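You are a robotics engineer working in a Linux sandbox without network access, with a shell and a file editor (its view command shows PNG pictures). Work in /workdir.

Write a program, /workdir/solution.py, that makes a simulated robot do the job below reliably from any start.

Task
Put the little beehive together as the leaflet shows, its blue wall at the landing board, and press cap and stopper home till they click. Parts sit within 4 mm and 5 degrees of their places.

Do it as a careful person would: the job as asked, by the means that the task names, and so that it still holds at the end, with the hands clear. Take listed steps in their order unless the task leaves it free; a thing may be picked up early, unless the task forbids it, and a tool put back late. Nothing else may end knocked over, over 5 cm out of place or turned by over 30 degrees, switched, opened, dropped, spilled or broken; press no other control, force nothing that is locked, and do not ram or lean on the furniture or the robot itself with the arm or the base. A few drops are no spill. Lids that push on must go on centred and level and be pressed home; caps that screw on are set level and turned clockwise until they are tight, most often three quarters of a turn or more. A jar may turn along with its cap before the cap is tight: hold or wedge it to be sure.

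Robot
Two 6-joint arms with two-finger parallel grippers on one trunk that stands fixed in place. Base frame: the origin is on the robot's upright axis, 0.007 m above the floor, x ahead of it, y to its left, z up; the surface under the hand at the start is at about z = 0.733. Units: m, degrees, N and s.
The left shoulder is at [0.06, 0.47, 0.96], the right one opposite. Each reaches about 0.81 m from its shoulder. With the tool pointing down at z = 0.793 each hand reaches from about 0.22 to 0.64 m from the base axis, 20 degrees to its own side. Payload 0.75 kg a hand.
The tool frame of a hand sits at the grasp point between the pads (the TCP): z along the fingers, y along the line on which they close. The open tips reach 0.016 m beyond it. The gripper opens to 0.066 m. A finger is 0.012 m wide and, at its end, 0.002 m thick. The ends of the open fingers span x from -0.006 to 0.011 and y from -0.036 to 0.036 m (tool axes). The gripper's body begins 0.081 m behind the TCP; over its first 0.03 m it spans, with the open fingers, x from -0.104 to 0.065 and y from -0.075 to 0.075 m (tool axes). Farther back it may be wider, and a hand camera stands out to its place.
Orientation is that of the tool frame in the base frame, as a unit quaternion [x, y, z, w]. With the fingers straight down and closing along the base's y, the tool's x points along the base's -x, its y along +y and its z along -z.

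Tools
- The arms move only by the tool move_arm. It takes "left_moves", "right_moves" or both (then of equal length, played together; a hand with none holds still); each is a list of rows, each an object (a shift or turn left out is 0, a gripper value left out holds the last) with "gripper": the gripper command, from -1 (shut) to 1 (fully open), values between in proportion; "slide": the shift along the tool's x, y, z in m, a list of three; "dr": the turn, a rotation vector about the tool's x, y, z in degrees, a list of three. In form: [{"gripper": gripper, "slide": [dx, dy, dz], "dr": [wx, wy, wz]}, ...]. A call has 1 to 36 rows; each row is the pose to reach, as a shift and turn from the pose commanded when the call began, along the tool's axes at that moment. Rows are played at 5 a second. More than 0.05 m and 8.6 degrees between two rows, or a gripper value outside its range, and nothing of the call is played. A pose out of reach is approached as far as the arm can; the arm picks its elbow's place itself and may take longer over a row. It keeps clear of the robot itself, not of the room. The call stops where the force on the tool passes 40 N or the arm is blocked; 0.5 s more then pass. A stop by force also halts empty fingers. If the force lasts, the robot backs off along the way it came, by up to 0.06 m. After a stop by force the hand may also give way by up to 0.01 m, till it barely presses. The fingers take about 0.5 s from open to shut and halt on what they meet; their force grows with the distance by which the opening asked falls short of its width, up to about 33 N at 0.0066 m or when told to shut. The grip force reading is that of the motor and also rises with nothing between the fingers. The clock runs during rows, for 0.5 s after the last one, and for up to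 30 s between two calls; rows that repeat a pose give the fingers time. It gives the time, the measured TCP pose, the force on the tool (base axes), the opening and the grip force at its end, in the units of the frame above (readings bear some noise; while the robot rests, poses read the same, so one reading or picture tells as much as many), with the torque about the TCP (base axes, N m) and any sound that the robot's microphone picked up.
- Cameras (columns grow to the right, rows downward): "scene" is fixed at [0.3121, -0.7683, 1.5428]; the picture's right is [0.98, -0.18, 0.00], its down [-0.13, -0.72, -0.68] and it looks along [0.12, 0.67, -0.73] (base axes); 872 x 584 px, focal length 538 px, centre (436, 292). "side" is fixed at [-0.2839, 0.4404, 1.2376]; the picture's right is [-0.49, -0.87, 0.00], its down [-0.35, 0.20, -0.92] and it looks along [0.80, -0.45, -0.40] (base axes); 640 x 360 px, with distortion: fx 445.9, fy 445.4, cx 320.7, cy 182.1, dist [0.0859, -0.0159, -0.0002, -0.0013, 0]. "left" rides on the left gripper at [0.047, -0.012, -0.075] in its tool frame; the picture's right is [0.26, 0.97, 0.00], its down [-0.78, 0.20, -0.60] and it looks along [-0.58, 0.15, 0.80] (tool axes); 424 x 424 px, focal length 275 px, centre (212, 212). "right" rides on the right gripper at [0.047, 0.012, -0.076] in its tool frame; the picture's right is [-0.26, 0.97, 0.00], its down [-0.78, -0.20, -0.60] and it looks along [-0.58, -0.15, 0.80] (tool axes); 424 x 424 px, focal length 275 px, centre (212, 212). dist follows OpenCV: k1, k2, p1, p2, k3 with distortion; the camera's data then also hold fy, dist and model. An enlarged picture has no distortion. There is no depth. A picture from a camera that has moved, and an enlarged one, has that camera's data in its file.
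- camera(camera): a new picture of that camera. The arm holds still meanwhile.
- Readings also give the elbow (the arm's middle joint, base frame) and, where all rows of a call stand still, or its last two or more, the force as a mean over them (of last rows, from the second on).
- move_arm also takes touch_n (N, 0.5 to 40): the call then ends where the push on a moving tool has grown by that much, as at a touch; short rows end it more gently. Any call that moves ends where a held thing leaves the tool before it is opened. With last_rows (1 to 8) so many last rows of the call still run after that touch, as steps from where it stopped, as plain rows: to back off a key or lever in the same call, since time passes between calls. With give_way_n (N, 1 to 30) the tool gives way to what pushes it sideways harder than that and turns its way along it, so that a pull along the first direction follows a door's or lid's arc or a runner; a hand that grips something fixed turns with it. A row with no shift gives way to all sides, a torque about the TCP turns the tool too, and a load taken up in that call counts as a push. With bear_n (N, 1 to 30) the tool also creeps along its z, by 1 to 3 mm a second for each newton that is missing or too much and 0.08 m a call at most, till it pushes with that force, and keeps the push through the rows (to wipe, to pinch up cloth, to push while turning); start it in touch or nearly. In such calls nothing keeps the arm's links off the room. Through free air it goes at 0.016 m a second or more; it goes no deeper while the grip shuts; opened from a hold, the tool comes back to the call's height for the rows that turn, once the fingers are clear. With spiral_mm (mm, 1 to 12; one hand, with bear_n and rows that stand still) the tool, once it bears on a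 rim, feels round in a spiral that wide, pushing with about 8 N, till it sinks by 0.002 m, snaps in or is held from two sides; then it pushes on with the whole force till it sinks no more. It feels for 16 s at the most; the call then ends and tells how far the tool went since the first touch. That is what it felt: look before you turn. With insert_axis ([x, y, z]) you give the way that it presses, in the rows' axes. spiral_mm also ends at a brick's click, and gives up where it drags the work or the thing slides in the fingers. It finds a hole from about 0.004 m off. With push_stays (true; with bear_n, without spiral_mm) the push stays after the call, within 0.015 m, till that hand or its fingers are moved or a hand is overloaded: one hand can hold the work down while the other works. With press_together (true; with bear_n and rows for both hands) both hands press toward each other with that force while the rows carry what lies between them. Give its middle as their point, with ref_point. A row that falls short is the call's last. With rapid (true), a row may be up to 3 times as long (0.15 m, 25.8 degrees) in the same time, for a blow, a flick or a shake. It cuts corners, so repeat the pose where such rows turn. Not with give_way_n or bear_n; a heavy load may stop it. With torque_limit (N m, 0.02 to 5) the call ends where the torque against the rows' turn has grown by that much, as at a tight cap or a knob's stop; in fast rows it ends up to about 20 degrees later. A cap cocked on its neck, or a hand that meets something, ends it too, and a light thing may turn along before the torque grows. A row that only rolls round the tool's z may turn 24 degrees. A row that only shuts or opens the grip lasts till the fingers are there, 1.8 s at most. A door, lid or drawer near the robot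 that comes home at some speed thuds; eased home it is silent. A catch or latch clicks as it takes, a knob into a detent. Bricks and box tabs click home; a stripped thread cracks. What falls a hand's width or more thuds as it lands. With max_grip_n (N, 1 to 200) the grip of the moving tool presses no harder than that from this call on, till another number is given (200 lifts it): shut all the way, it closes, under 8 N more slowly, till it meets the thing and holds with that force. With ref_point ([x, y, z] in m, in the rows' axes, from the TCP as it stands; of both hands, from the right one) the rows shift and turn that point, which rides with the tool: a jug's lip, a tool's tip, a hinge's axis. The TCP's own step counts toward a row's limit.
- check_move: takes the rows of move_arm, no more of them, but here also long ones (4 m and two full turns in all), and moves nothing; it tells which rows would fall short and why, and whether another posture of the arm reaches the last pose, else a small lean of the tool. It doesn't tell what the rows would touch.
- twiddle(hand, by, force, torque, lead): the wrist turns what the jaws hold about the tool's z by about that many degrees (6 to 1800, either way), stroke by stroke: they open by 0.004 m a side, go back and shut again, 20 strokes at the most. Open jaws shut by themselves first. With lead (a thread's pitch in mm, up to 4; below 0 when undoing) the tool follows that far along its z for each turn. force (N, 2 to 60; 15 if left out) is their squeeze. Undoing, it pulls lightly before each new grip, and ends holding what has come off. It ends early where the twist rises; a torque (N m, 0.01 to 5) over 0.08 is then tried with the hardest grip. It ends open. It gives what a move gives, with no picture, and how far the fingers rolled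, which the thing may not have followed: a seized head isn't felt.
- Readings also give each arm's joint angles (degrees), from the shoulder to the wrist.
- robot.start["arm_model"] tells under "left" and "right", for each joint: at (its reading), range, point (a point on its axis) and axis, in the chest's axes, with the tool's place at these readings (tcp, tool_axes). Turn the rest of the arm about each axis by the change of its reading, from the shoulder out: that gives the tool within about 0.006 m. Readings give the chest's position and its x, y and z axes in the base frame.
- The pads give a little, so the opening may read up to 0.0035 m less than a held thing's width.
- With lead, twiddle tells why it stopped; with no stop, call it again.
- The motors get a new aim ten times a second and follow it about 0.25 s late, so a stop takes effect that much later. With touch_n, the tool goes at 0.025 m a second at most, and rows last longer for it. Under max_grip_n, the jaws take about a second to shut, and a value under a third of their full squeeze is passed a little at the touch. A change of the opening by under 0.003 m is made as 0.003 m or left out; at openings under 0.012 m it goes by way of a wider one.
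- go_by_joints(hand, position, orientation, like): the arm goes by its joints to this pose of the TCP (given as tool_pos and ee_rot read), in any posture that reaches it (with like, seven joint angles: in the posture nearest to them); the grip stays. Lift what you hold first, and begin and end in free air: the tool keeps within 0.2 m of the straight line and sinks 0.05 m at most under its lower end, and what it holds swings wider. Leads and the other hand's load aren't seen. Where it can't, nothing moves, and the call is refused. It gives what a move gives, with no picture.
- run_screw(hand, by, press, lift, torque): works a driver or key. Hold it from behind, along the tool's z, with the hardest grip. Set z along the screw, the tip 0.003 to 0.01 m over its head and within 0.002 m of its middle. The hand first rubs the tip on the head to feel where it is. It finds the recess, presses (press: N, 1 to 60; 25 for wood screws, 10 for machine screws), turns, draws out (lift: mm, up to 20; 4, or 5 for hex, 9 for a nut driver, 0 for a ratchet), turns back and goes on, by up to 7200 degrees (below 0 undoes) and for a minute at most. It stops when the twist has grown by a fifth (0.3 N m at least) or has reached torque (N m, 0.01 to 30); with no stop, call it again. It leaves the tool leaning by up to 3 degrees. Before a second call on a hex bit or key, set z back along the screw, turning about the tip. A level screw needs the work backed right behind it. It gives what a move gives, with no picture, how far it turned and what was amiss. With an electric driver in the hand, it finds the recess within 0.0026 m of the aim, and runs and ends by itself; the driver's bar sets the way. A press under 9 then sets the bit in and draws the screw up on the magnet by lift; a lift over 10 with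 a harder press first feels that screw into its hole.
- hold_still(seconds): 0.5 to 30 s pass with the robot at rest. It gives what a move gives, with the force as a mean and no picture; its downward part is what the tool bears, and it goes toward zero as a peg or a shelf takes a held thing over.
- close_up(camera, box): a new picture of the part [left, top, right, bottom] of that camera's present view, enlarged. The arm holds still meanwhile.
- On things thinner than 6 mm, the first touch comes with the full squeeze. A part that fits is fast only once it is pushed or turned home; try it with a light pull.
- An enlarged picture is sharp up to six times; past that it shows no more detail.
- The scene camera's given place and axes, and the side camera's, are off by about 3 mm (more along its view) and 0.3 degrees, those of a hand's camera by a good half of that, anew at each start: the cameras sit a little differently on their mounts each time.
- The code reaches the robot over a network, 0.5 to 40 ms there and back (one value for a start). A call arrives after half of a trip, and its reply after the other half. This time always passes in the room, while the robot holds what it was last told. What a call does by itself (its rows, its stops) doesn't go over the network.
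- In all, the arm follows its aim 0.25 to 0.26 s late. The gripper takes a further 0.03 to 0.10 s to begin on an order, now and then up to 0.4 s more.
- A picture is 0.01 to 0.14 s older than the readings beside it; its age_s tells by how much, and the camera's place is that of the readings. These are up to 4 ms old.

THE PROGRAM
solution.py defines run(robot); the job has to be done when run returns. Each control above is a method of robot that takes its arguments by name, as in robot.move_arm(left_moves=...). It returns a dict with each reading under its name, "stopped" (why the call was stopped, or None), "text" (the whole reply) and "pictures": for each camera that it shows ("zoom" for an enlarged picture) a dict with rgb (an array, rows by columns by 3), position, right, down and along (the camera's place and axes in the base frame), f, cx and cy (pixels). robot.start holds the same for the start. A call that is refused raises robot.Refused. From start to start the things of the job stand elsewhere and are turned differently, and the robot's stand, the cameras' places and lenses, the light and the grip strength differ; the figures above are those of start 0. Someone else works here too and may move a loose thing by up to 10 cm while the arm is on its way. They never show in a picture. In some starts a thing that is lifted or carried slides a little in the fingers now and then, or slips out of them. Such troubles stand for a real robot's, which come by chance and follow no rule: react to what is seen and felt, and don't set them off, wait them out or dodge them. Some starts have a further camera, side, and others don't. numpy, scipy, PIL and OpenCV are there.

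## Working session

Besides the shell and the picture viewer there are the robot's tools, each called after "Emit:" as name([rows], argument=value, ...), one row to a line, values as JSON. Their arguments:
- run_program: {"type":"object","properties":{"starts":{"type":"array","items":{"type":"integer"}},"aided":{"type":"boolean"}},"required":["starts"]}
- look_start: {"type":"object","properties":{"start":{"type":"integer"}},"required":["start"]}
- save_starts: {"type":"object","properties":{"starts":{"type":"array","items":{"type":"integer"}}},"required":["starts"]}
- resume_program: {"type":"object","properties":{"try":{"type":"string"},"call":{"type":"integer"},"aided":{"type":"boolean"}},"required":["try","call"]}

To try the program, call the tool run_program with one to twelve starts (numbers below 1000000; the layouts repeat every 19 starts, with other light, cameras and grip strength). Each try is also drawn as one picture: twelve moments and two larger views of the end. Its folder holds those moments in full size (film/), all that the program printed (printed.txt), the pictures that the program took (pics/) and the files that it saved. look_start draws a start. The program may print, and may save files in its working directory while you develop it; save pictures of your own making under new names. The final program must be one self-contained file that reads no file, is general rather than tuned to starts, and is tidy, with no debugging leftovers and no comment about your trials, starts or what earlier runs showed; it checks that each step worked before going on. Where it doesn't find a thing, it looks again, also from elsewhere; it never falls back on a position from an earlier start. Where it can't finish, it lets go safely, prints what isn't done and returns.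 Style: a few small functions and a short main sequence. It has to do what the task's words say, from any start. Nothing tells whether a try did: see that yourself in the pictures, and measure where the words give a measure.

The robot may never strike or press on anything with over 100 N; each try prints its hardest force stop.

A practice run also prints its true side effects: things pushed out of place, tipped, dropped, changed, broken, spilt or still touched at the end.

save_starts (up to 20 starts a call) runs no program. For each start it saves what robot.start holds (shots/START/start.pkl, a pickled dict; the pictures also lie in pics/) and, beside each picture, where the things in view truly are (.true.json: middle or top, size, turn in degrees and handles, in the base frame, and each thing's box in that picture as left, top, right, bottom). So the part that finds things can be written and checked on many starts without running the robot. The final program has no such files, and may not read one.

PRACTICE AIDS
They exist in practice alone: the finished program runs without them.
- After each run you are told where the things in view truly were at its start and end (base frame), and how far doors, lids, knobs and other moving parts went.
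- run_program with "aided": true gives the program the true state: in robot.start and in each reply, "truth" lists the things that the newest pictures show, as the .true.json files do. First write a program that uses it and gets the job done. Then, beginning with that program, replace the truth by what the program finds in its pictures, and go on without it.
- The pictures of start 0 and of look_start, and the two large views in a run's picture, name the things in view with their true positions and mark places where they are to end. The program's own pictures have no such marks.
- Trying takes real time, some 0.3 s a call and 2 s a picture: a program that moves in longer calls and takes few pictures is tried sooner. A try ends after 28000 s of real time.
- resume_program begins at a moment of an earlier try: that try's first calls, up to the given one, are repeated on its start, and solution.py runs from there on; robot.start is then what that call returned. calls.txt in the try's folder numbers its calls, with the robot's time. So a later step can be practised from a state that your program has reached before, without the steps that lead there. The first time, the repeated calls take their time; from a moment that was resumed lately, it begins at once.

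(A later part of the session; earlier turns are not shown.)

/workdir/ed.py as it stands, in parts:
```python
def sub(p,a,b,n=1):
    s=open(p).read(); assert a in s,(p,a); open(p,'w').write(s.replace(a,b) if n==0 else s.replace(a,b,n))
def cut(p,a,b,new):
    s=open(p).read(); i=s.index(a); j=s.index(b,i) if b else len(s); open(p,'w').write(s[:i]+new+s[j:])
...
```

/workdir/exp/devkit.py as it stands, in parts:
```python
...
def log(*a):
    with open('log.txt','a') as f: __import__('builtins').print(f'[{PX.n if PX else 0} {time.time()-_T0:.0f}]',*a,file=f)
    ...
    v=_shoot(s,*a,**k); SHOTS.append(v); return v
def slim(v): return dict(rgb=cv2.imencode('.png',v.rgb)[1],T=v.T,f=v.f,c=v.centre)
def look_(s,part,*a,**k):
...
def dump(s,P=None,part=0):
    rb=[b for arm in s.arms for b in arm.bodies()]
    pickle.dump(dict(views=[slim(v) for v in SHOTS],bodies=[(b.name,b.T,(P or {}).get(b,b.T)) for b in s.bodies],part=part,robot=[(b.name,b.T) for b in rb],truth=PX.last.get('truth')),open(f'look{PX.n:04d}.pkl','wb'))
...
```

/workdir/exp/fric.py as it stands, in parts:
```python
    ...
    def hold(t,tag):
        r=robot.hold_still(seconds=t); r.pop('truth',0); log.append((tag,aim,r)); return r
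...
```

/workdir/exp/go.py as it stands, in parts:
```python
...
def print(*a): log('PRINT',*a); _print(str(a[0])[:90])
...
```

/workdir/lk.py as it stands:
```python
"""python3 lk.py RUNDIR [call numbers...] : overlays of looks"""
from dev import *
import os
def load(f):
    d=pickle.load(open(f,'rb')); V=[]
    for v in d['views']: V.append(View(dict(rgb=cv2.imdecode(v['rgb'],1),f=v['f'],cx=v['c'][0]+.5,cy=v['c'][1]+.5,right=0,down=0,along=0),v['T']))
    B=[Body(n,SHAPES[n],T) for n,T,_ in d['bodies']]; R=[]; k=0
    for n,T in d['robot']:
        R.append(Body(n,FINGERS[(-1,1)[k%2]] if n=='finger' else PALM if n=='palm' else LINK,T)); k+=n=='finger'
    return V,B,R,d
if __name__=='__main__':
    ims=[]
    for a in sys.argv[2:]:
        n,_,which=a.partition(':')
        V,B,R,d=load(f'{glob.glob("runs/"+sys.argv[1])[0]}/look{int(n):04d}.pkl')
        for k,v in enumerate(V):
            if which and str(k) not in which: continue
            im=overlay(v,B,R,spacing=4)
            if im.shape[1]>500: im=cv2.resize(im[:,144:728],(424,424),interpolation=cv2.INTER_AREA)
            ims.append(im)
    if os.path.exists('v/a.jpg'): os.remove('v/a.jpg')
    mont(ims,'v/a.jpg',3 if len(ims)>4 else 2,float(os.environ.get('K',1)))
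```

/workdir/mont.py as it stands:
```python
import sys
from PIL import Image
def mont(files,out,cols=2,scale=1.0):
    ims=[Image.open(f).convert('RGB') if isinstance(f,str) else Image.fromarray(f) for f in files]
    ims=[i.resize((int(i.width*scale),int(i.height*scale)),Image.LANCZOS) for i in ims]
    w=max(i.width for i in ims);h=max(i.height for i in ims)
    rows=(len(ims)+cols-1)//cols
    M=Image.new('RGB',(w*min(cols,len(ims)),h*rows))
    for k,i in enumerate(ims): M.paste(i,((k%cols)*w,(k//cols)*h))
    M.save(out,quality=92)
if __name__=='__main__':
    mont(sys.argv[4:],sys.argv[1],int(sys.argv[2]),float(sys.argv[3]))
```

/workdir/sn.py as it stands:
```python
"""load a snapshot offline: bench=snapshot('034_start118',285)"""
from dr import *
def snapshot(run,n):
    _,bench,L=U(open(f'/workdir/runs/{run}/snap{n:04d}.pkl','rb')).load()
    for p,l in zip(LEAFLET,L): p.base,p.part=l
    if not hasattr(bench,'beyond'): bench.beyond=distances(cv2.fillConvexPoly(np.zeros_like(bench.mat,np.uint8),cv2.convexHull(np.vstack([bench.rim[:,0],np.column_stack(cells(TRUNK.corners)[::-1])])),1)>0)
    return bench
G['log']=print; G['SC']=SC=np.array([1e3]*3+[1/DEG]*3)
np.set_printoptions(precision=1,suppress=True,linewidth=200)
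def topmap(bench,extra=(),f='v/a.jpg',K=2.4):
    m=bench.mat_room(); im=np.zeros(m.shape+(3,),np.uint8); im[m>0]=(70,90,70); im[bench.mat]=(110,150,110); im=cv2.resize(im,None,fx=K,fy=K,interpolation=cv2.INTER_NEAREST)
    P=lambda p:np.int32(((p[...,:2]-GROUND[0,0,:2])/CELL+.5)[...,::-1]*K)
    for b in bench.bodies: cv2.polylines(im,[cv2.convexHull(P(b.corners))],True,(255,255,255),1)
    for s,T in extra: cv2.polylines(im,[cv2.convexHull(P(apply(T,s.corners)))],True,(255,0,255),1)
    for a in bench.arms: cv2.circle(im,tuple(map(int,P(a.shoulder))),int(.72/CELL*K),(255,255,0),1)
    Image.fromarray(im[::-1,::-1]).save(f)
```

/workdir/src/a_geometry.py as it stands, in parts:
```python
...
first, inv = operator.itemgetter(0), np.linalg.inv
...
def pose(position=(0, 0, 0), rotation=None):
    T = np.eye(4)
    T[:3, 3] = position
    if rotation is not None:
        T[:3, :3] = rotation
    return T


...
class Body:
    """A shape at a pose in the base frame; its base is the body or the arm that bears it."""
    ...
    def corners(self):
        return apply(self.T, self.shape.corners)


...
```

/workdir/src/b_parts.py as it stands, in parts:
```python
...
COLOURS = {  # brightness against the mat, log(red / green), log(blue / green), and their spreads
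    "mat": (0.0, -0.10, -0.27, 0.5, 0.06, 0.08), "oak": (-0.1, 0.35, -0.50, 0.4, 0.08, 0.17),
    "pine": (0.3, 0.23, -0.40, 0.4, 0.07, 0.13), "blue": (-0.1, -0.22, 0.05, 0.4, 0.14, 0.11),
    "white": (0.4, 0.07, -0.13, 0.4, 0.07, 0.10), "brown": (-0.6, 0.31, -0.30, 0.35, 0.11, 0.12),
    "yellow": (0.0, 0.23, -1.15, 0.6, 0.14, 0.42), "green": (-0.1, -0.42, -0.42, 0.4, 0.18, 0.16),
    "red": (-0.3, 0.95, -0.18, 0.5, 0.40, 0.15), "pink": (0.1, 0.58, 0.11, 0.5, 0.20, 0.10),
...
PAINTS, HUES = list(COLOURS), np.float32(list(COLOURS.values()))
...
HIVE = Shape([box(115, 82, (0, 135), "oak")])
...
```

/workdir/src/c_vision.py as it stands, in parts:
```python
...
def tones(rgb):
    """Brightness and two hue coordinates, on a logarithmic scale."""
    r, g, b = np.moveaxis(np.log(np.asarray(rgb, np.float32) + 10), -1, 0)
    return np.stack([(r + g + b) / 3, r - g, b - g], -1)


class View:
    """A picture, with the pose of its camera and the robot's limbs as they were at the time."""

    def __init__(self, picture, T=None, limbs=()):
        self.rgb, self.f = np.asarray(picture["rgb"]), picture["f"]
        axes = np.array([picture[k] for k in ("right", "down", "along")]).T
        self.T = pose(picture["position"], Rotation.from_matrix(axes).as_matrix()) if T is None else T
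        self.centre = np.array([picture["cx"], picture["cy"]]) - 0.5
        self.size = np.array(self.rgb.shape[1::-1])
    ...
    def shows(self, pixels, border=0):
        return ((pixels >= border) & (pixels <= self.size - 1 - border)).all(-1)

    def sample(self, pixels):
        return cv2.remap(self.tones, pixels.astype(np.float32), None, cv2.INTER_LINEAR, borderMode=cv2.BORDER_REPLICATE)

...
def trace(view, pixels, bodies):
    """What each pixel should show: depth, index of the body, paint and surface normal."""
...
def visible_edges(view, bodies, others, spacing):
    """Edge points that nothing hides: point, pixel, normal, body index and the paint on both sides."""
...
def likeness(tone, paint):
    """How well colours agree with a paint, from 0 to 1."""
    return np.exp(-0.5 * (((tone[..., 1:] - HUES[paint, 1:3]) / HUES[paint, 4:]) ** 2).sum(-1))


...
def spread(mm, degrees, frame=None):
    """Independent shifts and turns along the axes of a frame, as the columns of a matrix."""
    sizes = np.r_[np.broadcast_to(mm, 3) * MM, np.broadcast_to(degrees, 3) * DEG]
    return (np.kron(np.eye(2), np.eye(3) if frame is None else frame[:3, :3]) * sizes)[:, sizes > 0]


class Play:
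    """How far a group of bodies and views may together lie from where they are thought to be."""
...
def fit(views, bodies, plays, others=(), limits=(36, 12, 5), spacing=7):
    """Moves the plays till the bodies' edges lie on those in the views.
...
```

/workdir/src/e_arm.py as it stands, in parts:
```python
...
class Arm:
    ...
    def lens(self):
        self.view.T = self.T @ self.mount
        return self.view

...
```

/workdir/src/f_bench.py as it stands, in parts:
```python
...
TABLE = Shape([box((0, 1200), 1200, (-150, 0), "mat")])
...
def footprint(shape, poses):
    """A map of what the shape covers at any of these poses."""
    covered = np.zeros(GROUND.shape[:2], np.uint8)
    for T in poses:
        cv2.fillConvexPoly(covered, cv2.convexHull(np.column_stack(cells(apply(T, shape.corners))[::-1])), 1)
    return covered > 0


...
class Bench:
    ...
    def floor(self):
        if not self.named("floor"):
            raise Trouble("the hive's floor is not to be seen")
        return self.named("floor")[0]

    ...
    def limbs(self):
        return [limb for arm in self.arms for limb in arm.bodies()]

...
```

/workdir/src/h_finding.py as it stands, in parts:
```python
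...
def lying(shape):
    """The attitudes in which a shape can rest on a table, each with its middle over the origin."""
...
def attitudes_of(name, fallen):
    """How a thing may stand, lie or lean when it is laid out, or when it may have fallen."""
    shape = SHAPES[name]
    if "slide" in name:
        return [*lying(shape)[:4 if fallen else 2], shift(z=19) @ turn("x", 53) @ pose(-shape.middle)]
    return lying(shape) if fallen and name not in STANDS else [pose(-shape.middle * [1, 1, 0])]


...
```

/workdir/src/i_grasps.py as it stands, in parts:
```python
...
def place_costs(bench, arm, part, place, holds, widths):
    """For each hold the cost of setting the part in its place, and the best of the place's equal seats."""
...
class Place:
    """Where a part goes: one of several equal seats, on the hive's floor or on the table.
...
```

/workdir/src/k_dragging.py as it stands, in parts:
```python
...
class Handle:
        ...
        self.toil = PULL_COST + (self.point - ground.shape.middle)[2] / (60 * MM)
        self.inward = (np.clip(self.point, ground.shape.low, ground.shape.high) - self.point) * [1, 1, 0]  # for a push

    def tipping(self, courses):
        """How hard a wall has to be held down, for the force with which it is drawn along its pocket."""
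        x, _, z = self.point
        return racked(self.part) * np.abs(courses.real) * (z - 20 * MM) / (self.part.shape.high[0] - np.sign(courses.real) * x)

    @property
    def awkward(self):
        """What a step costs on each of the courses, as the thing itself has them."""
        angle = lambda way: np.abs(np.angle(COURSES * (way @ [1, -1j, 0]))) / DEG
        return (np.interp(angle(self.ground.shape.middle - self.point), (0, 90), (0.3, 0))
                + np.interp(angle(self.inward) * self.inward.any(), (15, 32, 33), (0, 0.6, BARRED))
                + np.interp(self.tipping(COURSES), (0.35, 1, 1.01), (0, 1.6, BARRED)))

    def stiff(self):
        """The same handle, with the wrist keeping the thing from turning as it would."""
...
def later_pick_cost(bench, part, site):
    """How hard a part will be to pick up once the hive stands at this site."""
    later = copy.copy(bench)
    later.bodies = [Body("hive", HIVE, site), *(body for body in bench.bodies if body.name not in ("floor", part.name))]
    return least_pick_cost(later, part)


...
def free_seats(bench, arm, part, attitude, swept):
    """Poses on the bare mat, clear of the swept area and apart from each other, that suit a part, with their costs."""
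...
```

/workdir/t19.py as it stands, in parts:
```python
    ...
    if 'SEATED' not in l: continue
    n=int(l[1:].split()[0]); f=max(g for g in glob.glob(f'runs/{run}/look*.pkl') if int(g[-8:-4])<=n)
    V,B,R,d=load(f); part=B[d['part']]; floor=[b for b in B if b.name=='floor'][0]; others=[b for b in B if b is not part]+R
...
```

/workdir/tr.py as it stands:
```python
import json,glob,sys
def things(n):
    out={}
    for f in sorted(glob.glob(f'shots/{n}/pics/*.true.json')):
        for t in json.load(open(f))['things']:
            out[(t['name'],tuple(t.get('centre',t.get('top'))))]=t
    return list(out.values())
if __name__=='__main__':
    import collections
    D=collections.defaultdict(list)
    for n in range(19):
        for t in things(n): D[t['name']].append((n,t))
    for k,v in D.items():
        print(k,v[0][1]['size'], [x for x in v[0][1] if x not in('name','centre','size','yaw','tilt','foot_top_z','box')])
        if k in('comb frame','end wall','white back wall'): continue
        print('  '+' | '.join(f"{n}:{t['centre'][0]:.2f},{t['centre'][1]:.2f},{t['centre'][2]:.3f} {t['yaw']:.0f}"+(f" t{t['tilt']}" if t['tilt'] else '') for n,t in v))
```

```bash
cd /workdir && export OMP_NUM_THREADS=1 OPENBLAS_NUM_THREADS=1 && head -30 dev.py && cat > /tmp/e.py <<'E'
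from lk import *
import collections
np.set_printoptions(precision=2,suppress=True,linewidth=220)
rows=[]
for run in sorted(glob.glob('runs/03[456]_start*')+glob.glob('runs/04[02]_start*')):
    if not os.path.isdir(run): continue
    fs=sorted(glob.glob(run+'/look*.pkl')); fs=fs[8::max(len(fs)//25,1)]
    acc=collections.defaultdict(list)
    for f in fs:
        V,B,R,d=load(f)
        if not B: continue
        tab=Body('table',TABLE,pose(np.array([0,0,min(b.corners[:,2].min() for b in B)])))
        for v in V:
            palms=[b for b in R if b.name=='palm']
            cam='scene' if v.T[2,3]>1.45 else ('left','right')[int(np.argmin([np.linalg.norm(p.T[:3,3]-v.T[:3,3]) for p in palms]))]
            px=np.mgrid[5:v.size[0]-5:9,5:v.size[1]-5:9].T.astype(float)
            _,o,p,_=trace(v,px.reshape(-1,2),[tab]+B+R); p=np.where(o>=0,p,-1).reshape(px.shape[:2])
            ok=(cv2.dilate(np.float32(p),np.ones((3,3)))==cv2.erode(np.float32(p),np.ones((3,3))))
            t=v.sample(px)
            for k in ('mat','pine','oak','blue','white','robot','yellow','brown'):
                m=ok&(p==PAINTS.index(k))
                if k=='mat': m&=(t[...,1]<0.05)&(t[...,2]<-0.1)
                acc[cam,k].append(t[m])
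    out={k:np.median(np.vstack(a),0) for k,a in acc.items() if len(np.vstack(a))>30}
    rows.append((run[-3:],out))
pickle.dump(rows,open('v/hues.pkl','wb'))
for r,out in rows:
    print(r,*[f"{c} "+' '.join('%s %.2f %.2f'%(k[0],*out[c,k][1:]) for k in('mat','pine','white') if (c,k) in out)+' |' for c in('scene','right')])
E
time PYTHONPATH=$PYTHONPATH:/workdir python3 /tmp/e.py
```

```text
import glob,json,pickle,time,sys
for _f in sorted(glob.glob('/workdir/src/*.py')): exec(compile(open(_f).read(),_f,'exec'))
from PIL import Image
from mont import mont
from tr import things
np.set_printoptions(precision=2,suppress=True,linewidth=200)
def loadpic(f):
    f=f.replace('.png','');p=json.load(open(f+'.json'));p['rgb']=np.array(Image.open(f+'.png').convert('RGB'));return p
def overlay(view,bodies,others=(),k=1,spacing=3):
    im=cv2.resize(view.rgb,None,fx=k,fy=k,interpolation=cv2.INTER_CUBIC)
    px=visible_edges(view,bodies,others,spacing)[1]
    for p in (px+0.5)*k-0.5: cv2.circle(im,(int(p[0]*16),int(p[1]*16)),8,(255,0,255),-1,cv2.LINE_AA,4)
    return im
def rectify(view,T,axes,level,ur,vr,s=8,grid=5,gain=1.0):
    """plane picture: axes like 'xy' (u right, v up), third coordinate = level (mm)"""
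    i,j=['xyz'.index(a) for a in axes];k=3-i-j
    u=np.arange(ur[0],ur[1],1/s);v=np.arange(vr[1],vr[0],-1/s)
    P=np.zeros((len(v),len(u),3));P[...,i]=u[None];P[...,j]=v[:,None];P[...,k]=level
    px=view.project(apply(T,P*MM))[0].astype(np.float32)
    im=cv2.remap(view.rgb,px,None,cv2.INTER_CUBIC); im=np.clip(im*gain,0,255).astype(np.uint8)
    for a in range(int(np.ceil(ur[0]/grid))*grid,int(ur[1]),grid):
        x=int(round((a-ur[0])*s))
        for b in range(int(np.ceil(vr[0]/grid))*grid,int(vr[1]),grid):
            y=int(round((vr[1]-b)*s)); cv2.drawMarker(im,(x,y),(0,255,255),cv2.MARKER_CROSS,5 if a%(2*grid)==0 and b%(2*grid)==0 else 2)
            if b%(2*grid)==0: cv2.putText(im,str(b),(0,y+4),0,0.4,(255,255,255),1)
        if a%(2*grid)==0: cv2.putText(im,str(a),(x-9,10),0,0.4,(255,255,255),1)
    return im
def truepose(t,shape):
    T=pose(t['centre'])@turn('z',t['yaw'])@pose(-shape.middle); return T
NAMES={'hive floor':'floor','blue front wall':'blue wall','white back wall':'white wall','end wall':'end wall','yellow entrance slide':'yellow slide','green vent slide':'green slide','comb frame':'frame','black feeder':'feeder','sugar slab':'slab','crown board':'crown board','queen cage':'cage','hive roof':'roof'}
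115 scene m -0.13 -0.25 p 0.25 -0.45 w 0.05 -0.10 | right m -0.07 -0.31 p 0.31 -0.51 w 0.12 -0.16 |
116 scene m -0.06 -0.32 p 0.28 -0.49 w 0.10 -0.18 | right m -0.06 -0.34 p 0.30 -0.49 w 0.12 -0.17 |
117 scene m -0.09 -0.30 p 0.25 -0.45 w 0.09 -0.13 | right m -0.12 -0.27 p 0.22 -0.40 w 0.06 -0.10 |
118 scene  | right m -0.07 -0.30 p 0.30 -0.46 w 0.12 -0.15 |
119 scene m -0.06 -0.26 p 0.27 -0.40 w 0.09 -0.10 | right m -0.10 -0.24 p 0.25 -0.38 w 0.09 -0.08 |
120 scene m -0.08 -0.30 p 0.27 -0.44 w 0.11 -0.15 | right m -0.11 -0.27 p 0.23 -0.40 w 0.06 -0.11 |
121 scene m -0.09 -0.28 p 0.25 -0.43 | right m -0.06 -0.30 p 0.26 -0.42 |
122 scene m -0.15 -0.25 p 0.21 -0.40 w 0.03 -0.09 | right m -0.18 -0.23 p 0.18 -0.38 w 0.00 -0.10 |
123 scene m -0.09 -0.29 p 0.28 -0.44 w 0.12 -0.15 | right m -0.07 -0.29 p 0.30 -0.45 w 0.11 -0.13 |
124 scene m -0.12 -0.30 p 0.23 -0.45 w 0.06 -0.15 | right m -0.07 -0.31 p 0.28 -0.45 w 0.11 -0.16 |
125 scene m -0.06 -0.34 p 0.31 -0.56 w 0.12 -0.18 | right m -0.07 -0.29 p 0.29 -0.44 w 0.11 -0.14 |
126 scene m -0.07 -0.30 p 0.29 -0.46 w 0.12 -0.15 | right m -0.11 -0.27 p 0.25 -0.41 w 0.08 -0.11 |
127 scene m -0.10 -0.32 p 0.25 -0.47 w 0.08 -0.17 | right m -0.09 -0.33 p 0.26 -0.48 w 0.09 -0.17 |
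129 scene  | right m -0.11 -0.30 p 0.25 -0.45 w 0.09 -0.14 |
130 scene m -0.11 -0.28 p 0.25 -0.44 w 0.07 -0.13 | right m -0.12 -0.27 p 0.23 -0.39 w 0.07 -0.13 |
131 scene m -0.12 -0.20 p 0.19 -0.36 w 0.01 -0.03 | right m -0.14 -0.24 p 0.20 -0.35 w 0.04 -0.05 |
132 scene m -0.08 -0.31 p 0.29 -0.49 w 0.10 -0.15 | right m -0.10 -0.31 p 0.26 -0.46 w 0.09 -0.16 |
133 scene m -0.05 -0.24 p 0.28 -0.39 w 0.11 -0.16 | right m -0.08 -0.27 p 0.27 -0.41 w 0.11 -0.12 |
134 scene m -0.09 -0.30 p 0.27 -0.49 w 0.10 -0.15 | right m -0.11 -0.28 p 0.26 -0.48 w 0.09 -0.14 |
135 scene m -0.10 -0.27 p 0.27 -0.43 w 0.09 -0.13 | right m -0.08 -0.27 p 0.27 -0.39 w 0.10 -0.11 |
136 scene m -0.13 -0.31 p 0.21 -0.47 w 0.06 -0.15 | right m -0.06 -0.34 p 0.28 -0.45 w 0.12 -0.20 |
137 scene m -0.09 -0.30 p 0.27 -0.44 w 0.06 -0.09 | right m -0.12 -0.30 p 0.24 -0.44 w 0.08 -0.13 |
138 scene m -0.06 -0.33 p 0.29 -0.47 w 0.14 -0.18 | right m -0.08 -0.31 p 0.26 -0.44 w 0.10 -0.17 |
139 scene m -0.08 -0.31 p 0.27 -0.46 w 0.10 -0.24 | right m -0.09 -0.32 p 0.25 -0.46 w 0.09 -0.17 |
140 scene m -0.05 -0.27 p 0.30 -0.41 w 0.10 -0.07 | right m -0.12 -0.26 p 0.23 -0.39 w 0.07 -0.08 |
141 scene m -0.06 -0.30 p 0.29 -0.45 w 0.16 -0.18 | right m -0.10 -0.27 p 0.25 -0.41 w 0.08 -0.11 |
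142 scene m -0.14 -0.24 p 0.20 -0.34 w 0.11 -0.15 | right m -0.11 -0.25 p 0.26 -0.40 w 0.10 -0.10 |
143 scene m -0.09 -0.27 p 0.26 -0.43 w 0.09 -0.12 | right m -0.08 -0.28 p 0.27 -0.42 w 0.10 -0.13 |
144 scene m -0.10 -0.24 p 0.23 -0.36 w 0.11 -0.10 | right m -0.00 -0.30 p 0.33 -0.46 |
145 scene m -0.02 -0.34 p 0.34 -0.52 w 0.16 -0.20 | right m -0.08 -0.32 p 0.28 -0.50 w 0.10 -0.18 |
146 scene m -0.12 -0.23 p 0.27 -0.42 w 0.10 -0.13 | right m -0.15 -0.21 p 0.17 -0.30 w 0.04 -0.07 |
147 scene m -0.15 -0.26 p 0.22 -0.46 w 0.04 -0.11 | right m -0.11 -0.26 p 0.22 -0.36 w 0.04 -0.06 |
148 scene m -0.14 -0.25 p 0.22 -0.42 w 0.04 -0.09 | right m -0.09 -0.26 p 0.27 -0.40 w 0.10 -0.12 |
149 scene m -0.02 -0.37 p 0.34 -0.53 w 0.17 -0.23 | right m -0.09 -0.33 p 0.26 -0.47 w 0.09 -0.18 |
real	0m41.535s
user	0m36.499s
sys	0m1.337s
```

```bash
cd /workdir && export OMP_NUM_THREADS=1 OPENBLAS_NUM_THREADS=1 && cat > /tmp/e.py <<'E'
from sn import *
np.set_printoptions(precision=3,suppress=True,linewidth=220)
rows=pickle.load(open('v/hues.pkl','rb'))
def est(v):
    t=v.tones[::6,::6].reshape(-1,3); c=np.zeros(3)
    for _ in range(6):
        w=likeness(t-c,0)**2
        c=c+[0,1,1]*(w@(t-c-HUES[0,:3]))/(w.sum()+30)
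    return c[1:],w.mean()
E=[];rel={}
for r,out in rows:
    run=[p for p in glob.glob('runs/0[34]*_start'+r) if os.path.isdir(p) and p[5:8] in('034','035','036','040','042')][0]
    f=sorted(glob.glob(run+'/snap*.pkl'))[0]
    b=snapshot(run[5:],int(f[-8:-4]))
    for cam,v in (('scene',b.lens),('left',b.arms[0].view),('right',b.arms[1].view)):
        c,w=est(v)
        if (cam,'pine') in out:
            E.append(np.r_[out[cam,'pine'][1:],out[cam,'pine'][1:]-c,w,cam=='scene'])
            for k in ('mat','pine','oak','blue','white','robot','yellow','brown'):
                if (cam,k) in out: rel.setdefault(k,[]).append(out[cam,k][1:]-c)
E=np.array(E)
for s in (0,1): e=E[E[:,-1]==s]; print(e.mean(0),e.std(0),e[:,4].min())
for k,a in rel.items(): print(k,np.median(a,0),np.std(a,0),COLOURS[k][1:3])
E
time PYTHONPATH=$PYTHONPATH:/workdir python3 /tmp/e.py
```

```text
[ 0.257 -0.437  0.248 -0.416  0.188  0.   ] [0.034 0.046 0.016 0.028 0.054 0.   ] 0.030209609134862262
[ 0.263 -0.444  0.248 -0.415  0.177  1.   ] [0.037 0.047 0.016 0.025 0.03  0.   ] 0.10870102443021797
mat [-0.104 -0.264] [0.008 0.01 ] (-0.1, -0.27)
pine [ 0.249 -0.413] [0.016 0.027] (0.23, -0.4)
oak [ 0.363 -0.55 ] [0.02  0.054] (0.35, -0.5)
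blue [-0.242  0.096] [0.028 0.063] (-0.22, 0.05)
white [ 0.083 -0.117] [0.016 0.022] (0.07, -0.13)
robot [ 0.075 -0.102] [0.01  0.024] (0.07, -0.1)
yellow [ 0.29  -1.203] [0.033 0.196] (0.23, -1.15)
brown [ 0.33  -0.286] [0.041 0.053] (0.31, -0.3)
real	0m1.772s
user	0m0.774s
sys	0m0.342s
```

```bash
cd /workdir && export OMP_NUM_THREADS=1 OPENBLAS_NUM_THREADS=1 && grep -n "View(" src/*.py *.py exp/*.py | cut -c1-150 | head -30; cat dr.py | head -30; cat ed.py
```

```text
src/e_arm.py:46:        view = View(start["pictures"][side])
src/f_bench.py:70:        self.lens = View(robot.start["pictures"]["scene"])
src/f_bench.py:112:            return View(self.robot.camera(camera=owner.side)["pictures"][owner.side], lens.T, self.limbs())
src/f_bench.py:117:        return View(self.robot.close_up(camera=owner.side, box=frame)["pictures"]["zoom"], lens.T, self.limbs())
src/h_finding.py:81:        view = View(dict(zip(("right", "down", "along"), R.T), position=shape.middle - 5 * R[:, 2], rgb=np.eye(3)[None], f=5, cx=0
calib.py:50:            b=Body('b',shape,T); v=View(e['full']); z=View(e['zoom'])
calib.py:60:                v=View(p); b=Body('b',shape,T); fit([v],[b],[Play([v],spread(6,0.7),pivot=b.middle)],limits=(80,30,12,5)); items.append((v
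lay.py:9:        v=View(r.start['pictures'][cam]); v.robot=rb; V.append(v)
lay.py:18:                return View(dict(rgb=im,f=v.f*k,cx=cc[0],cy=cc[1],right=0,down=0,along=0),v.T)
lk.py:6:    for v in d['views']: V.append(View(dict(rgb=cv2.imdecode(v['rgb'],1),f=v['f'],cx=v['c'][0]+.5,cy=v['c'][1]+.5,right=0,down=0,along=0),v['T
sb.py:8:    r.goto(bench,0); bench.lens=View(r.pic); bench.lens.T=L
solution.py:714:        view = View(start["pictures"][side])
solution.py:943:        self.lens = View(robot.start["pictures"]["scene"])
solution.py:985:            return View(self.robot.camera(camera=owner.side)["pictures"][owner.side], lens.T, self.limbs())
solution.py:990:        return View(self.robot.close_up(camera=owner.side, box=frame)["pictures"]["zoom"], lens.T, self.limbs())
solution.py:1260:        view = View(dict(zip(("right", "down", "along"), R.T), position=shape.middle - 5 * R[:, 2], rgb=np.eye(3)[None], f=5, cx=0.5,
t2.py:9:        return View(dict(rgb=im,f=v.f*k,cx=cc[0],cy=cc[1],right=0,down=0,along=0),v.T)
exp/collect.py:9:        aim=rd(s,h); home=aim; mount=inv(aim)@View(s['pictures'][h]).T
exp/fric.py:6:    tz=TT[0]['foot_top_z'][0]; h='right'; aim=rd(s,h); sc=View(s['pictures']['scene'])
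"""offline drop data"""
from dev import *
import dev,os
G=dev.__dict__
dec=lambda p:{**p,'rgb':cv2.imdecode(p['rgb'],1)}
DROPS=sorted(glob.glob('/workdir/runs/0*/drop*.pkl'),key=lambda f:(f.split('_')[0],int(f.split('start')[1].split('/')[0]),f))
class Rob:
    Refused=KeyError
    def load(s,d):
        s.pic=p=dec(d['pic']); s.K=K=4 if d['side']=='scene' else 2; s.big=cv2.resize(p['rgb'],None,fx=K,fy=K,interpolation=cv2.INTER_CUBIC)
        for t in map(dec,d['tiles']):
            a=p['f']*K/t['f']; M=np.array([[a,0,p['cx']*K-.5-a*(t['cx']-.5)],[0,a,p['cy']*K-.5-a*(t['cy']-.5)]])
            cv2.warpAffine(t['rgb'],M,s.big.shape[1::-1],s.big,cv2.INTER_LINEAR,cv2.BORDER_TRANSPARENT)
    def camera(s,camera): return dict(pictures={camera:s.pic})
    def close_up(s,camera,box):
        p=s.pic; h,w=p['rgb'].shape[:2]; l,t,r,b=box; z=min(w/(r-l),h/(b-t),1.5*s.K)
        im=cv2.resize(s.big[t*s.K:b*s.K,l*s.K:r*s.K],None,fx=z/s.K,fy=z/s.K,interpolation=cv2.INTER_AREA if z<s.K else cv2.INTER_CUBIC)
        return dict(pictures={'zoom':{**p,'rgb':im,'f':p['f']*z,'cx':(p['cx']-l)*z,'cy':(p['cy']-t)*z}})
class U(pickle.Unpickler):
    def persistent_load(s,k): return ROB if k=='robot' else G[k[6:]] if k.startswith('class ') else {**SHAPES,'TABLE':TABLE}[k]
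ROB=Rob()
def load(i):
    f=DROPS[i]; bench=U(open(f.replace('drop','snap'),'rb')).load()[1]; return bench,pickle.load(open(f,'rb'))
def goto(bench,d):
    for a,e in zip(bench.arms,d['errors']): a.errors=e.copy(); a.note(d['reading'])
    ROB.load(d); return {'scene':bench,'left':bench.arms[0],'right':bench.arms[1]}[d['side']]
if __name__=='__main__':
    ims=[]
    for i in range(len(DROPS)):
        bench,D=load(i); im=cv2.resize(dec(D[2]['tiles'][0])['rgb'],(250,250),interpolation=cv2.INTER_AREA); cv2.putText(im,'%d s%s %s'%(i,DROPS[i].split('start')[1].split('/')[0],bench.lost[-1][0].name),(3,14),0,.5,(255,255,0),1); ims.append(im)
def sub(p,a,b,n=1):
    s=open(p).read(); assert a in s,(p,a); open(p,'w').write(s.replace(a,b) if n==0 else s.replace(a,b,n))
def cut(p,a,b,new):
    s=open(p).read(); i=s.index(a); j=s.index(b,i) if b else len(s); open(p,'w').write(s[:i]+new+s[j:])
A,B,C,D,E,F,G,H,I,J,K,L=['src/%s.py'%n for n in 'a_geometry b_parts c_vision d_kinematics e_arm f_bench g_ways h_finding i_grasps j_handling k_dragging l_main'.split()]
```

```bash
cd /workdir && export OMP_NUM_THREADS=1 OPENBLAS_NUM_THREADS=1 && cat > /tmp/e.py <<'E'
from ed import *
cut(C,'class View:','    @property\n    def limbs','''def colour_cast(tone):
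    """By how much light and camera have shifted the hues of a picture, as the mat shows."""
    thinned, cast = tone[::6, ::6].reshape(-1, 3), np.zeros(3, np.float32)
    for _ in range(6):
        weight = likeness(thinned - cast, 0) ** 2
        cast[1:] += weight @ (thinned - cast - HUES[0, :3])[:, 1:] / (weight.sum() + 30)
    return cast


class View:
    """A picture, with the robot's limbs as they were; an earlier view by that camera, its lens, gives its pose and colour cast."""

    def __init__(self, picture, lens=None, limbs=()):
        self.rgb, self.f = np.asarray(picture["rgb"]), picture["f"]
        axes = np.array([picture[k] for k in ("right", "down", "along")]).T
        self.T = lens.T if lens else pose(picture["position"], Rotation.from_matrix(axes).as_matrix())
        self.centre = np.array([picture["cx"], picture["cy"]]) - 0.5
        self.size = np.array(self.rgb.shape[1::-1])
        self.tones = tones(cv2.GaussianBlur(self.rgb.astype(np.float32), (0, 0), 0.8))
        self.cast = lens.cast if lens else colour_cast(self.tones)
        self.tones -= self.cast
        self.riders = [(limb.shape, inv(self.T) @ limb.T) for limb in limbs]

''')
sub(F,'[owner.side], lens.T, self.limbs())','[owner.side], lens, self.limbs())')
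sub(F,'["zoom"], lens.T, self.limbs())','["zoom"], lens, self.limbs())')
sub(B,'"oak": (-0.1, 0.35, -0.50,','"oak": (-0.1, 0.36, -0.54,')
sub(B,'"pine": (0.3, 0.23, -0.40,','"pine": (0.3, 0.25, -0.42,')
sub(B,'"blue": (-0.1, -0.22, 0.05,','"blue": (-0.1, -0.23, 0.07,')
sub(B,'"white": (0.4, 0.07, -0.13,','"white": (0.4, 0.08, -0.13,')
sub(B,'"brown": (-0.6, 0.31, -0.30,','"brown": (-0.6, 0.32, -0.30,')
sub(B,'"yellow": (0.0, 0.23, -1.15,','"yellow": (0.0, 0.27, -1.15,')
sub('lk.py',"right=0,down=0,along=0),v['T']))","right=0,down=0,along=0),types.SimpleNamespace(T=v['T'],cast=v.get('cast',0))))")
sub('lk.py',"import os\n","import os,types\n")
sub('exp/devkit.py',"T=v.T,f=v.f,c=v.centre)","T=v.T,f=v.f,c=v.centre,cast=v.cast)")
sub('sn.py',"    return bench\n","    for v in (bench.lens,*(a.view for a in bench.arms)):\n        if not hasattr(v,'cast'): v.cast=colour_cast(v.tones)\n    return bench\n")
E
PYTHONPATH=$PYTHONPATH:/workdir python3 /tmp/e.py; cat > sup.py <<'E'
"""support statistics of saved looks, and the hues beside edges"""
from sn import *
import lk,collections
np.set_printoptions(precision=2,suppress=True,linewidth=220)
S=collections.defaultdict(list); HU=collections.defaultdict(list)
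for run in sorted(p for p in glob.glob('runs/04[02]_start*')+glob.glob('runs/036_start*') if os.path.isdir(p)):
    f=sorted(glob.glob(run+'/snap*.pkl'))[0]; b=snapshot(run[5:],int(f[-8:-4])); casts=[b.arms[0].view.cast,b.arms[1].view.cast,b.lens.cast]
    fs=sorted(glob.glob(run+'/look*.pkl'))
    for f in fs[10::max(len(fs)//40,1)]:
        V,B,R,d=lk.load(f); palms=[x for x in R if x.name=='palm']; part=B[d['part']]
        if not V: continue
        for v in V:
            v.tones-=casts[2 if v.T[2,3]>1.45 else int(np.argmin([np.linalg.norm(p.T[:3,3]-v.T[:3,3]) for p in palms]))]
            _,px,ac,ix,paint,own=visible_edges(v,B,R,7)
            for side in (0,1):
                if len(px):
                    t=v.sample((px+(6*side-3)*ac)[None])[0]
                    for k in np.nonzero(own[side])[0][::3]: HU[B[ix[k]].name,PAINTS[paint[side][k]]].append(t[k])
        s=fit(V,B,[Play([part],spread(0.1,0.05))],R,limits=(5,))
        for x in B:
            if s[x][1]>150: S[x.name].append((int(run[-3:]),x is part,*s[x]))
for k,a in S.items():
    a=np.array(a); print(k,len(a),np.percentile(a[:,2],(2,10,50,90)),'as part',np.percentile(a[a[:,1]>0,2],(2,10,50)) if a[:,1].any() else '','149',np.median(a[a[:,0]==149,2]).round(2))
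for k,a in sorted(HU.items(),key=lambda x:x[0][::-1]):
    a=np.array(a); print(k,len(a),np.median(a,0)[1:],np.diff(np.percentile(a,(16,84),axis=0),axis=0)[0,1:]/2,COLOURS[k[1]][1:3],COLOURS[k[1]][4:])
E
time python3 sup.py 2>&1 | grep -v Warn
```

```text
  return _methods._mean(a, axis=axis, dtype=dtype,
  ret = ret.dtype.type(ret / rcount)
floor 601 [0.34 0.42 0.51 0.59] as part [0.26 0.42 0.47] 149 0.56
roof 257 [0.19 0.35 0.45 0.58] as part [0.   0.33 0.42] 149 0.45
green slide 91 [0.26 0.31 0.47 0.59] as part [0.35 0.38 0.48] 149 0.61
crown board 203 [0.27 0.33 0.42 0.56] as part [0.33 0.37 0.4 ] 149 0.48
holder 159 [0.24 0.31 0.42 0.49] as part [0.27 0.28 0.32] 149 0.39
stopper 33 [0.24 0.33 0.47 0.52] as part [0.23 0.35 0.47] 149 nan
cage 51 [0.22 0.34 0.46 0.53] as part [0.23 0.37 0.47] 149 0.53
feeder 184 [0.2  0.25 0.39 0.51] as part [0.35 0.37 0.46] 149 0.34
wall rack 281 [0.22 0.3  0.42 0.51] as part [0.15 0.28 0.42] 149 0.43
white wall 327 [0.22 0.32 0.45 0.55] as part [0.35 0.42 0.49] 149 0.52
blue wall 344 [0.23 0.29 0.4  0.52] as part [0.3  0.32 0.45] 149 0.36
end wall 450 [0.27 0.37 0.52 0.61] as part [0.28 0.43 0.53] 149 0.55
frame rack 122 [0.24 0.4  0.51 0.62] as part [0.43 0.46 0.57] 149 0.51
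slab 109 [0.29 0.37 0.51 0.62] as part [0.37 0.41 0.51] 149 0.5
frame 497 [0.28 0.36 0.49 0.63] as part [0.37 0.43 0.52] 149 0.43
yellow slide 126 [0.22 0.28 0.39 0.52] as part [0.22 0.3  0.41] 149 0.37
cap 13 [0.27 0.37 0.49 0.56] as part [0.26 0.37 0.49] 149 nan
('feeder', 'black') 44828 [ 0.08 -0.07] [0.06 0.1 ] (0.09, -0.13) (0.1, 0.19)
('blue wall', 'blue') 49095 [-0.23  0.11] [0.06 0.06] (-0.23, 0.07) (0.14, 0.11)
('roof', 'blue') 17811 [-0.23  0.05] [0.07 0.08] (-0.23, 0.07) (0.14, 0.11)
('crown board', 'brown') 17687 [ 0.33 -0.32] [0.06 0.11] (0.32, -0.3) (0.11, 0.12)
('frame rack', 'brown') 23061 [ 0.31 -0.32] [0.08 0.09] (0.32, -0.3) (0.11, 0.12)
('holder', 'brown') 24564 [ 0.32 -0.3 ] [0.07 0.08] (0.32, -0.3) (0.11, 0.12)
('roof', 'brown') 12040 [ 0.3  -0.24] [0.09 0.1 ] (0.32, -0.3) (0.11, 0.12)
('wall rack', 'brown') 51423 [ 0.31 -0.29] [0.07 0.11] (0.32, -0.3) (0.11, 0.12)
('green slide', 'green') 19042 [-0.41 -0.46] [0.13 0.11] (-0.42, -0.42) (0.18, 0.16)
('holder', 'hole') 5264 [ 0.39 -0.32] [0.07 0.12] (0.05, -0.35) (0.16, 0.25)
('wall rack', 'hole') 13509 [ 0.38 -0.33] [0.08 0.14] (0.05, -0.35) (0.16, 0.25)
('yellow slide', 'hole') 4424 [ 0.3  -1.25] [0.07 0.52] (0.05, -0.35) (0.16, 0.25)
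('crown board', 'mat') 2752 [ 0.18 -0.31] [0.16 0.13] (-0.1, -0.27) (0.06, 0.08)
('green slide', 'mesh') 3618 [ 0.04 -0.06] [0.03 0.05] (0.08, -0.12) (0.08, 0.1)
('floor', 'oak') 257040 [ 0.35 -0.54] [0.05 0.1 ] (0.36, -0.54) (0.08, 0.17)
('blue wall', 'pine') 28694 [ 0.23 -0.36] [0.07 0.1 ] (0.25, -0.42) (0.07, 0.13)
('crown board', 'pine') 30765 [ 0.23 -0.38] [0.03 0.06] (0.25, -0.42) (0.07, 0.13)
('end wall', 'pine') 93370 [ 0.24 -0.39] [0.04 0.06] (0.25, -0.42) (0.07, 0.13)
('frame', 'pine') 96982 [ 0.26 -0.42] [0.05 0.08] (0.25, -0.42) (0.07, 0.13)
('white wall', 'pine') 31185 [ 0.25 -0.4 ] [0.04 0.07] (0.25, -0.42) (0.07, 0.13)
('cap', 'pink') 6145 [0.63 0.14] [0.09 0.07] (0.58, 0.11) (0.2, 0.1)
('stopper', 'red') 8166 [ 0.98 -0.18] [0.23 0.11] (0.95, -0.18) (0.4, 0.15)
('slab', 'white') 24546 [ 0.08 -0.09] [0.03 0.04] (0.08, -0.13) (0.07, 0.1)
('white wall', 'white') 43677 [ 0.08 -0.1 ] [0.03 0.05] (0.08, -0.13) (0.07, 0.1)
('cage', 'yellow') 12899 [ 0.27 -1.21] [0.05 0.38] (0.27, -1.15) (0.14, 0.42)
('frame', 'yellow') 15186 [ 0.35 -1.01] [0.05 0.25] (0.27, -1.15) (0.14, 0.42)
('yellow slide', 'yellow') 24046 [ 0.26 -1.18] [0.05 0.36] (0.27, -1.15) (0.14, 0.42)
('blue wall', 'zinc') 12769 [ 0.07 -0.14] [0.19 0.22] (0.03, -0.04) (0.08, 0.12)
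('roof', 'zinc') 29964 [ 0.02 -0.07] [0.05 0.09] (0.03, -0.04) (0.08, 0.12)
('white wall', 'zinc') 9679 [ 0.06 -0.16] [0.08 0.09] (0.03, -0.04) (0.08, 0.12)
real	2m44.185s
user	2m40.808s
sys	0m1.418s
```

```bash
cd /workdir && export OMP_NUM_THREADS=1 OPENBLAS_NUM_THREADS=1 && for s in 143 144 145 146 147 148 149; do grep -o "all 0\.[0-9]*" runs/042_start$s/log.txt | awk -v s=$s '{a+=$2} END{print s, a/NR}'; done; cat > /tmp/e.py <<'E'
from sn import *
import lk,re
np.set_printoptions(precision=2,suppress=True,linewidth=220)
for run in sorted(p for p in glob.glob('runs/04[02]_start*')+glob.glob('runs/03[56]_start*') if os.path.isdir(p)):
    f=sorted(glob.glob(run+'/snap*.pkl'))[0]; b=snapshot(run[5:],int(f[-8:-4])); casts=[b.arms[0].view.cast,b.arms[1].view.cast,b.lens.cast]
    L=[l for l in open(run+'/log.txt') if 'not where it was' in l]
    for l in L[:3]:
        n=int(l[1:].split()[0]); V,B,R,d=lk.load(f'{run}/look{n:04d}.pkl'); palms=[x for x in R if x.name=='palm']; part=B[d['part']]
        s0=fit(V,B,[Play([part],spread(0.1,0.05))],R,limits=(5,))[part]
        for v in V: v.tones-=casts[2 if v.T[2,3]>1.45 else int(np.argmin([np.linalg.norm(p.T[:3,3]-v.T[:3,3]) for p in palms]))]
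        s=fit(V,B,[Play([part],spread(0.1,0.05))],R,limits=(5,))[part]
        print(run[-3:],n,part.name,'%.2f -> %.2f /%d'%(s0[0],*s))
E
PYTHONPATH=$PYTHONPATH:/workdir python3 /tmp/e.py
```

```text
143 0.452288
144 0.335484
145 0.361429
146 0.390579
147 0.46477
148 0.479771
149 0.301446
122 137 roof 0.01 -> 0.01 /817
129 306 wall rack 0.15 -> 0.15 /309
131 1072 holder 0.21 -> 0.31 /338
132 599 end wall 0.10 -> 0.12 /282
133 1604 cap 0.00 -> 0.00 /114
135 592 floor 0.13 -> 0.13 /1138
135 724 yellow slide 0.07 -> 0.07 /187
135 1703 roof 0.01 -> 0.01 /777
139 106 floor 0.10 -> 0.12 /908
141 248 cage 0.13 -> 0.15 /177
141 299 cage 0.09 -> 0.10 /196
142 824 wall rack 0.17 -> 0.20 /899
144 117 roof 0.01 -> 0.01 /973
149 312 white wall 0.18 -> 0.53 /268
149 1070 frame 0.25 -> 0.69 /292
149 1154 frame 0.25 -> 0.63 /347
```

```bash
cd /workdir; W=170 ./lq 042_start144 60 330 | head -70
```

```text
[101 154] SNAP FILL 0 white wall
[101 160] drag plan wall rack merit 14.7 from 236.5 [-147.5 -170.4 20.5] 19 of 19 try 1 3755 ['green slide']
[101 163] drag plan floor merit 16.0 from 710.6 [-172.3 -180.9 21.5] 19 of 19 try 0 67898 ['roof', 'yellow slide']
[101 163] SET_ASIDE roof
[104 170] PINCH right roof lean 0
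[114 178] look roof 0.00/1212 moved [-0.1 0. -0. 0. 0. -0. ] 4 views all 0.06
[117 181] look roof 0.01/972 moved [-1. 0.8 -0.1 0. 0. 0. ] 3 views all 0.23
[117 181] PRINT the roof is not where it was
[117 181] RECOVER
[125 190] look roof 0.01/851 moved [-1.4 0.2 -0. 0. 0. -0.2] 2 views all 0.25
[134 211] SNAP FILL 0 white wall
[134 214] drag plan wall rack merit 14.5 from 236.3 [-148.3 -164.7 19.7] 19 of 19 try 1 3679 ['green slide']
[134 218] drag plan floor merit 16.0 from 670.4 [-202. -158.3 -45.9] 25 of 25 try 0 67333 ['crown board', 'yellow slide']
[134 218] SET_ASIDE crown board
[135 224] PINCH right crown board lean 0
[151 240] look crown board 0.11/771 moved [ 5.9 -2.7 -2. -4.9 -12.1 -0.2] 4 views all 0.21
[154 244] PRINT the crown board has shifted in the fingers
[154 244] RECOVER
[166 261] SNAP FILL 0 white wall
[166 261] SET_ASIDE crown board
[166 262] PRINT there is no room for the crown board
[166 262] RECOVER
[176 275] SNAP FILL 0 white wall
[176 275] SET_ASIDE crown board
[176 275] PRINT there is no room for the crown board
[176 275] RECOVER
[186 287] SNAP FILL 0 white wall
[186 287] SET_ASIDE crown board
[186 287] PRINT there is no room for the crown board
[186 287] RECOVER
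[196 301] SNAP FILL 0 white wall
[196 301] SET_ASIDE crown board
[196 301] PRINT there is no room for the crown board
[196 301] RECOVER
[206 314] SNAP FILL 0 white wall
[206 314] SET_ASIDE crown board
[206 314] PRINT there is no room for the crown board
[206 314] RECOVER
[216 327] SNAP FILL 0 white wall
[216 327] SET_ASIDE crown board
[216 328] PRINT there is no room for the crown board
[216 328] RECOVER
[226 342] SNAP FILL 0 white wall
[226 342] SET_ASIDE crown board
[226 342] PRINT there is no room for the crown board
[226 342] RECOVER
[236 356] SNAP FILL 0 white wall
[236 356] SET_ASIDE crown board
[236 357] PRINT there is no room for the crown board
[236 357] SNAP TIDY
[236 357] SET_ASIDE crown board
[236 357] PRINT there is no room for the crown board
[236 357] RECOVER
[246 372] SET_ASIDE crown board
[246 372] PRINT there is no room for the crown board
[246 372] RECOVER
[256 385] SET_ASIDE crown board
[256 385] PRINT there is no room for the crown board
[256 385] RECOVER
[266 398] SET_ASIDE crown board
[266 398] PRINT there is no room for the crown board
[266 398] RECOVER
[276 412] SET_ASIDE crown board
[276 412] PRINT there is no room for the crown board
[276 412] RECOVER
[286 428] SET_ASIDE crown board
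[286 429] PRINT there is no room for the crown board
[286 429] RECOVER
[296 444] SET_ASIDE crown board
[296 444] PRINT there is no room for the crown board
```

```bash
cd /workdir && export OMP_NUM_THREADS=1 OPENBLAS_NUM_THREADS=1 && awk '{n=substr($1,2)+0} n>=134&&n<=166' runs/042_start144/log.txt | grep -v "move_arm \[\]" | cut -c1-200; python3 lk.py 042_start144 146 154 && cat > /tmp/e.py <<'E'
from sn import *
b=snapshot('042_start144',166); topmap(b,f='v/b.jpg',K=1.6)
arm=b.arms[1]; part=arm.held
print(arm.hold,arm.gap)
sw=footprint(HIVE,[b.floor.T])
for att in [max(lying(part.shape), key=lambda T: T[2, :3] @ part.T[2, :3]), attitudes_of(part.name, fallen=False)[0]]:
    for cost,seat in free_seats(b,arm,part,att,sw):
        pl=Place(part.name,[seat],entry=10)
        print(cost,seat[:3,3]*1e3,place_costs(b,arm,part,pl,arm.hold[None],np.array([arm.gap]))[0],later_pick_cost(b,Body(part.name,part.shape,seat),b.floor.T))
E
PYTHONPATH=$PYTHONPATH:/workdir python3 /tmp/e.py
```

```text
[134 211] find roof right True 0.47 [ 408.  -493.2  770.8] 40 tilt 0 cpu 4.8
[134 211] SNAP FILL 0 white wall call 134 clock 106.5
[134 214]    drag plan wall rack merit 14.5 from 236.3 [-148.3 -164.7   19.7] 19 of 19 try 1 3679 ['green slide']
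[134 218]    drag plan floor merit 16.0 from 670.4 [-202.  -158.3  -45.9] 25 of 25 try 0 67333 ['crown board', 'yellow slide']
[134 218] SET_ASIDE crown board
[135 224] look crown board 0.42/396 moved [-0.2 -0.6 -0.5  0.   0.  -0.1] 1 views all 0.44 cpu 0.2
[135 224] PINCH right crown board lean 0 at [19.9  0.  12. ] z [-0.  -0.3 -1. ] y [-1.  0.  0.] 13.4 q [ 34.4  17.5 135.2  21.5  37.2  40.5]
[139 229] look crown board 0.39/712 moved [0.6 0.5 0.3 0.  0.  0.1] right [-0.7 -0.4 -0.5 -0.1  0.1  0.1] 3 views all 0.42 cpu 0.4
[144 232] look crown board 0.38/848 moved [-0.1 -0.1  0.   0.   0.   0. ] 4 views all 0.40 cpu 0.4
[144 232] settle right 0 calls miss 0.37 [-1.2  2.  -1.1  0.2  0.2 -0.5]
[145 232] settle right 0 calls miss 0.85 [-0.6 -0.6 -0.9 -0.   0.1 -0.4]
[146 233] SEIZE right gap 12.9
[151 240] look crown board 0.11/771 moved [  5.9  -2.7  -2.   -4.9 -12.1  -0.2] 4 views all 0.21 cpu 0.4
[154 244] look crown board 0.42/469 moved [  3.1  -1.3   3.1 -10.5 -23.2   0.1] left [-0.4  0.2 -0.8 -0.  -0.1 -0.1] right [ 0.   0.1  0.6 -0.   0.1 -0.1] 3 views all 0.44 cpu 1.3
[154 244] PRINT the crown board has shifted in the fingers
[154 244] RECOVER
[160 253] look crown board 0.39/644 moved [-0.  -0.1  0.2 -0.   0.1  0. ] left [-0.1 -0.1 -0.8 -0.  -0.1 -0. ] right [ 0.1 -0.1  0.5  0.1  0.1  0. ] 4 views all 0.42 cpu 1.5
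[163 256] look crown board 0.41/583 moved [ 0.1  0.   0.1 -0.1  0.  -0. ] 3 views all 0.43 cpu 0.4
[166 261] look floor 0.46/568 moved [ 0.3  0.2 -0.   0.   0.  -0. ] 2 views all 0.41 cpu 0.4
[166 261] SNAP FILL 0 white wall call 166 clock 145.0
[166 261] SET_ASIDE crown board
[166 262] PRINT there is no room for the crown board
[166 262] RECOVER
122 137 roof 0.01 -> 0.01 /817
129 306 wall rack 0.15 -> 0.15 /309
131 1072 holder 0.21 -> 0.31 /338
132 599 end wall 0.10 -> 0.12 /282
133 1604 cap 0.00 -> 0.00 /114
135 592 floor 0.13 -> 0.13 /1138
135 724 yellow slide 0.07 -> 0.07 /187
135 1703 roof 0.01 -> 0.01 /777
139 106 floor 0.10 -> 0.12 /908
141 248 cage 0.13 -> 0.15 /177
141 299 cage 0.09 -> 0.10 /196
142 824 wall rack 0.17 -> 0.20 /899
144 117 roof 0.01 -> 0.01 /973
149 312 white wall 0.18 -> 0.53 /268
149 1070 frame 0.25 -> 0.69 /292
149 1154 frame 0.25 -> 0.63 /347Traceback (most recent call last):
  File "/workdir/lk.py", line 15, in <module>
    V,B,R,d=load(f'{glob.glob("runs/"+sys.argv[1])[0]}/look{int(n):04d}.pkl')
            ~~~~^^^^^^^^^^^^^^^^^^^^^^^^^^^^^^^^^^^^^^^^^^^^^^^^^^^^^^^^^^^^^
  File "/workdir/lk.py", line 5, in load
    d=pickle.load(open(f,'rb')); V=[]
                  ~~~~^^^^^^^^
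FileNotFoundError: [Errno 2] No such file or directory: 'runs/042_start144/look0146.pkl'
```

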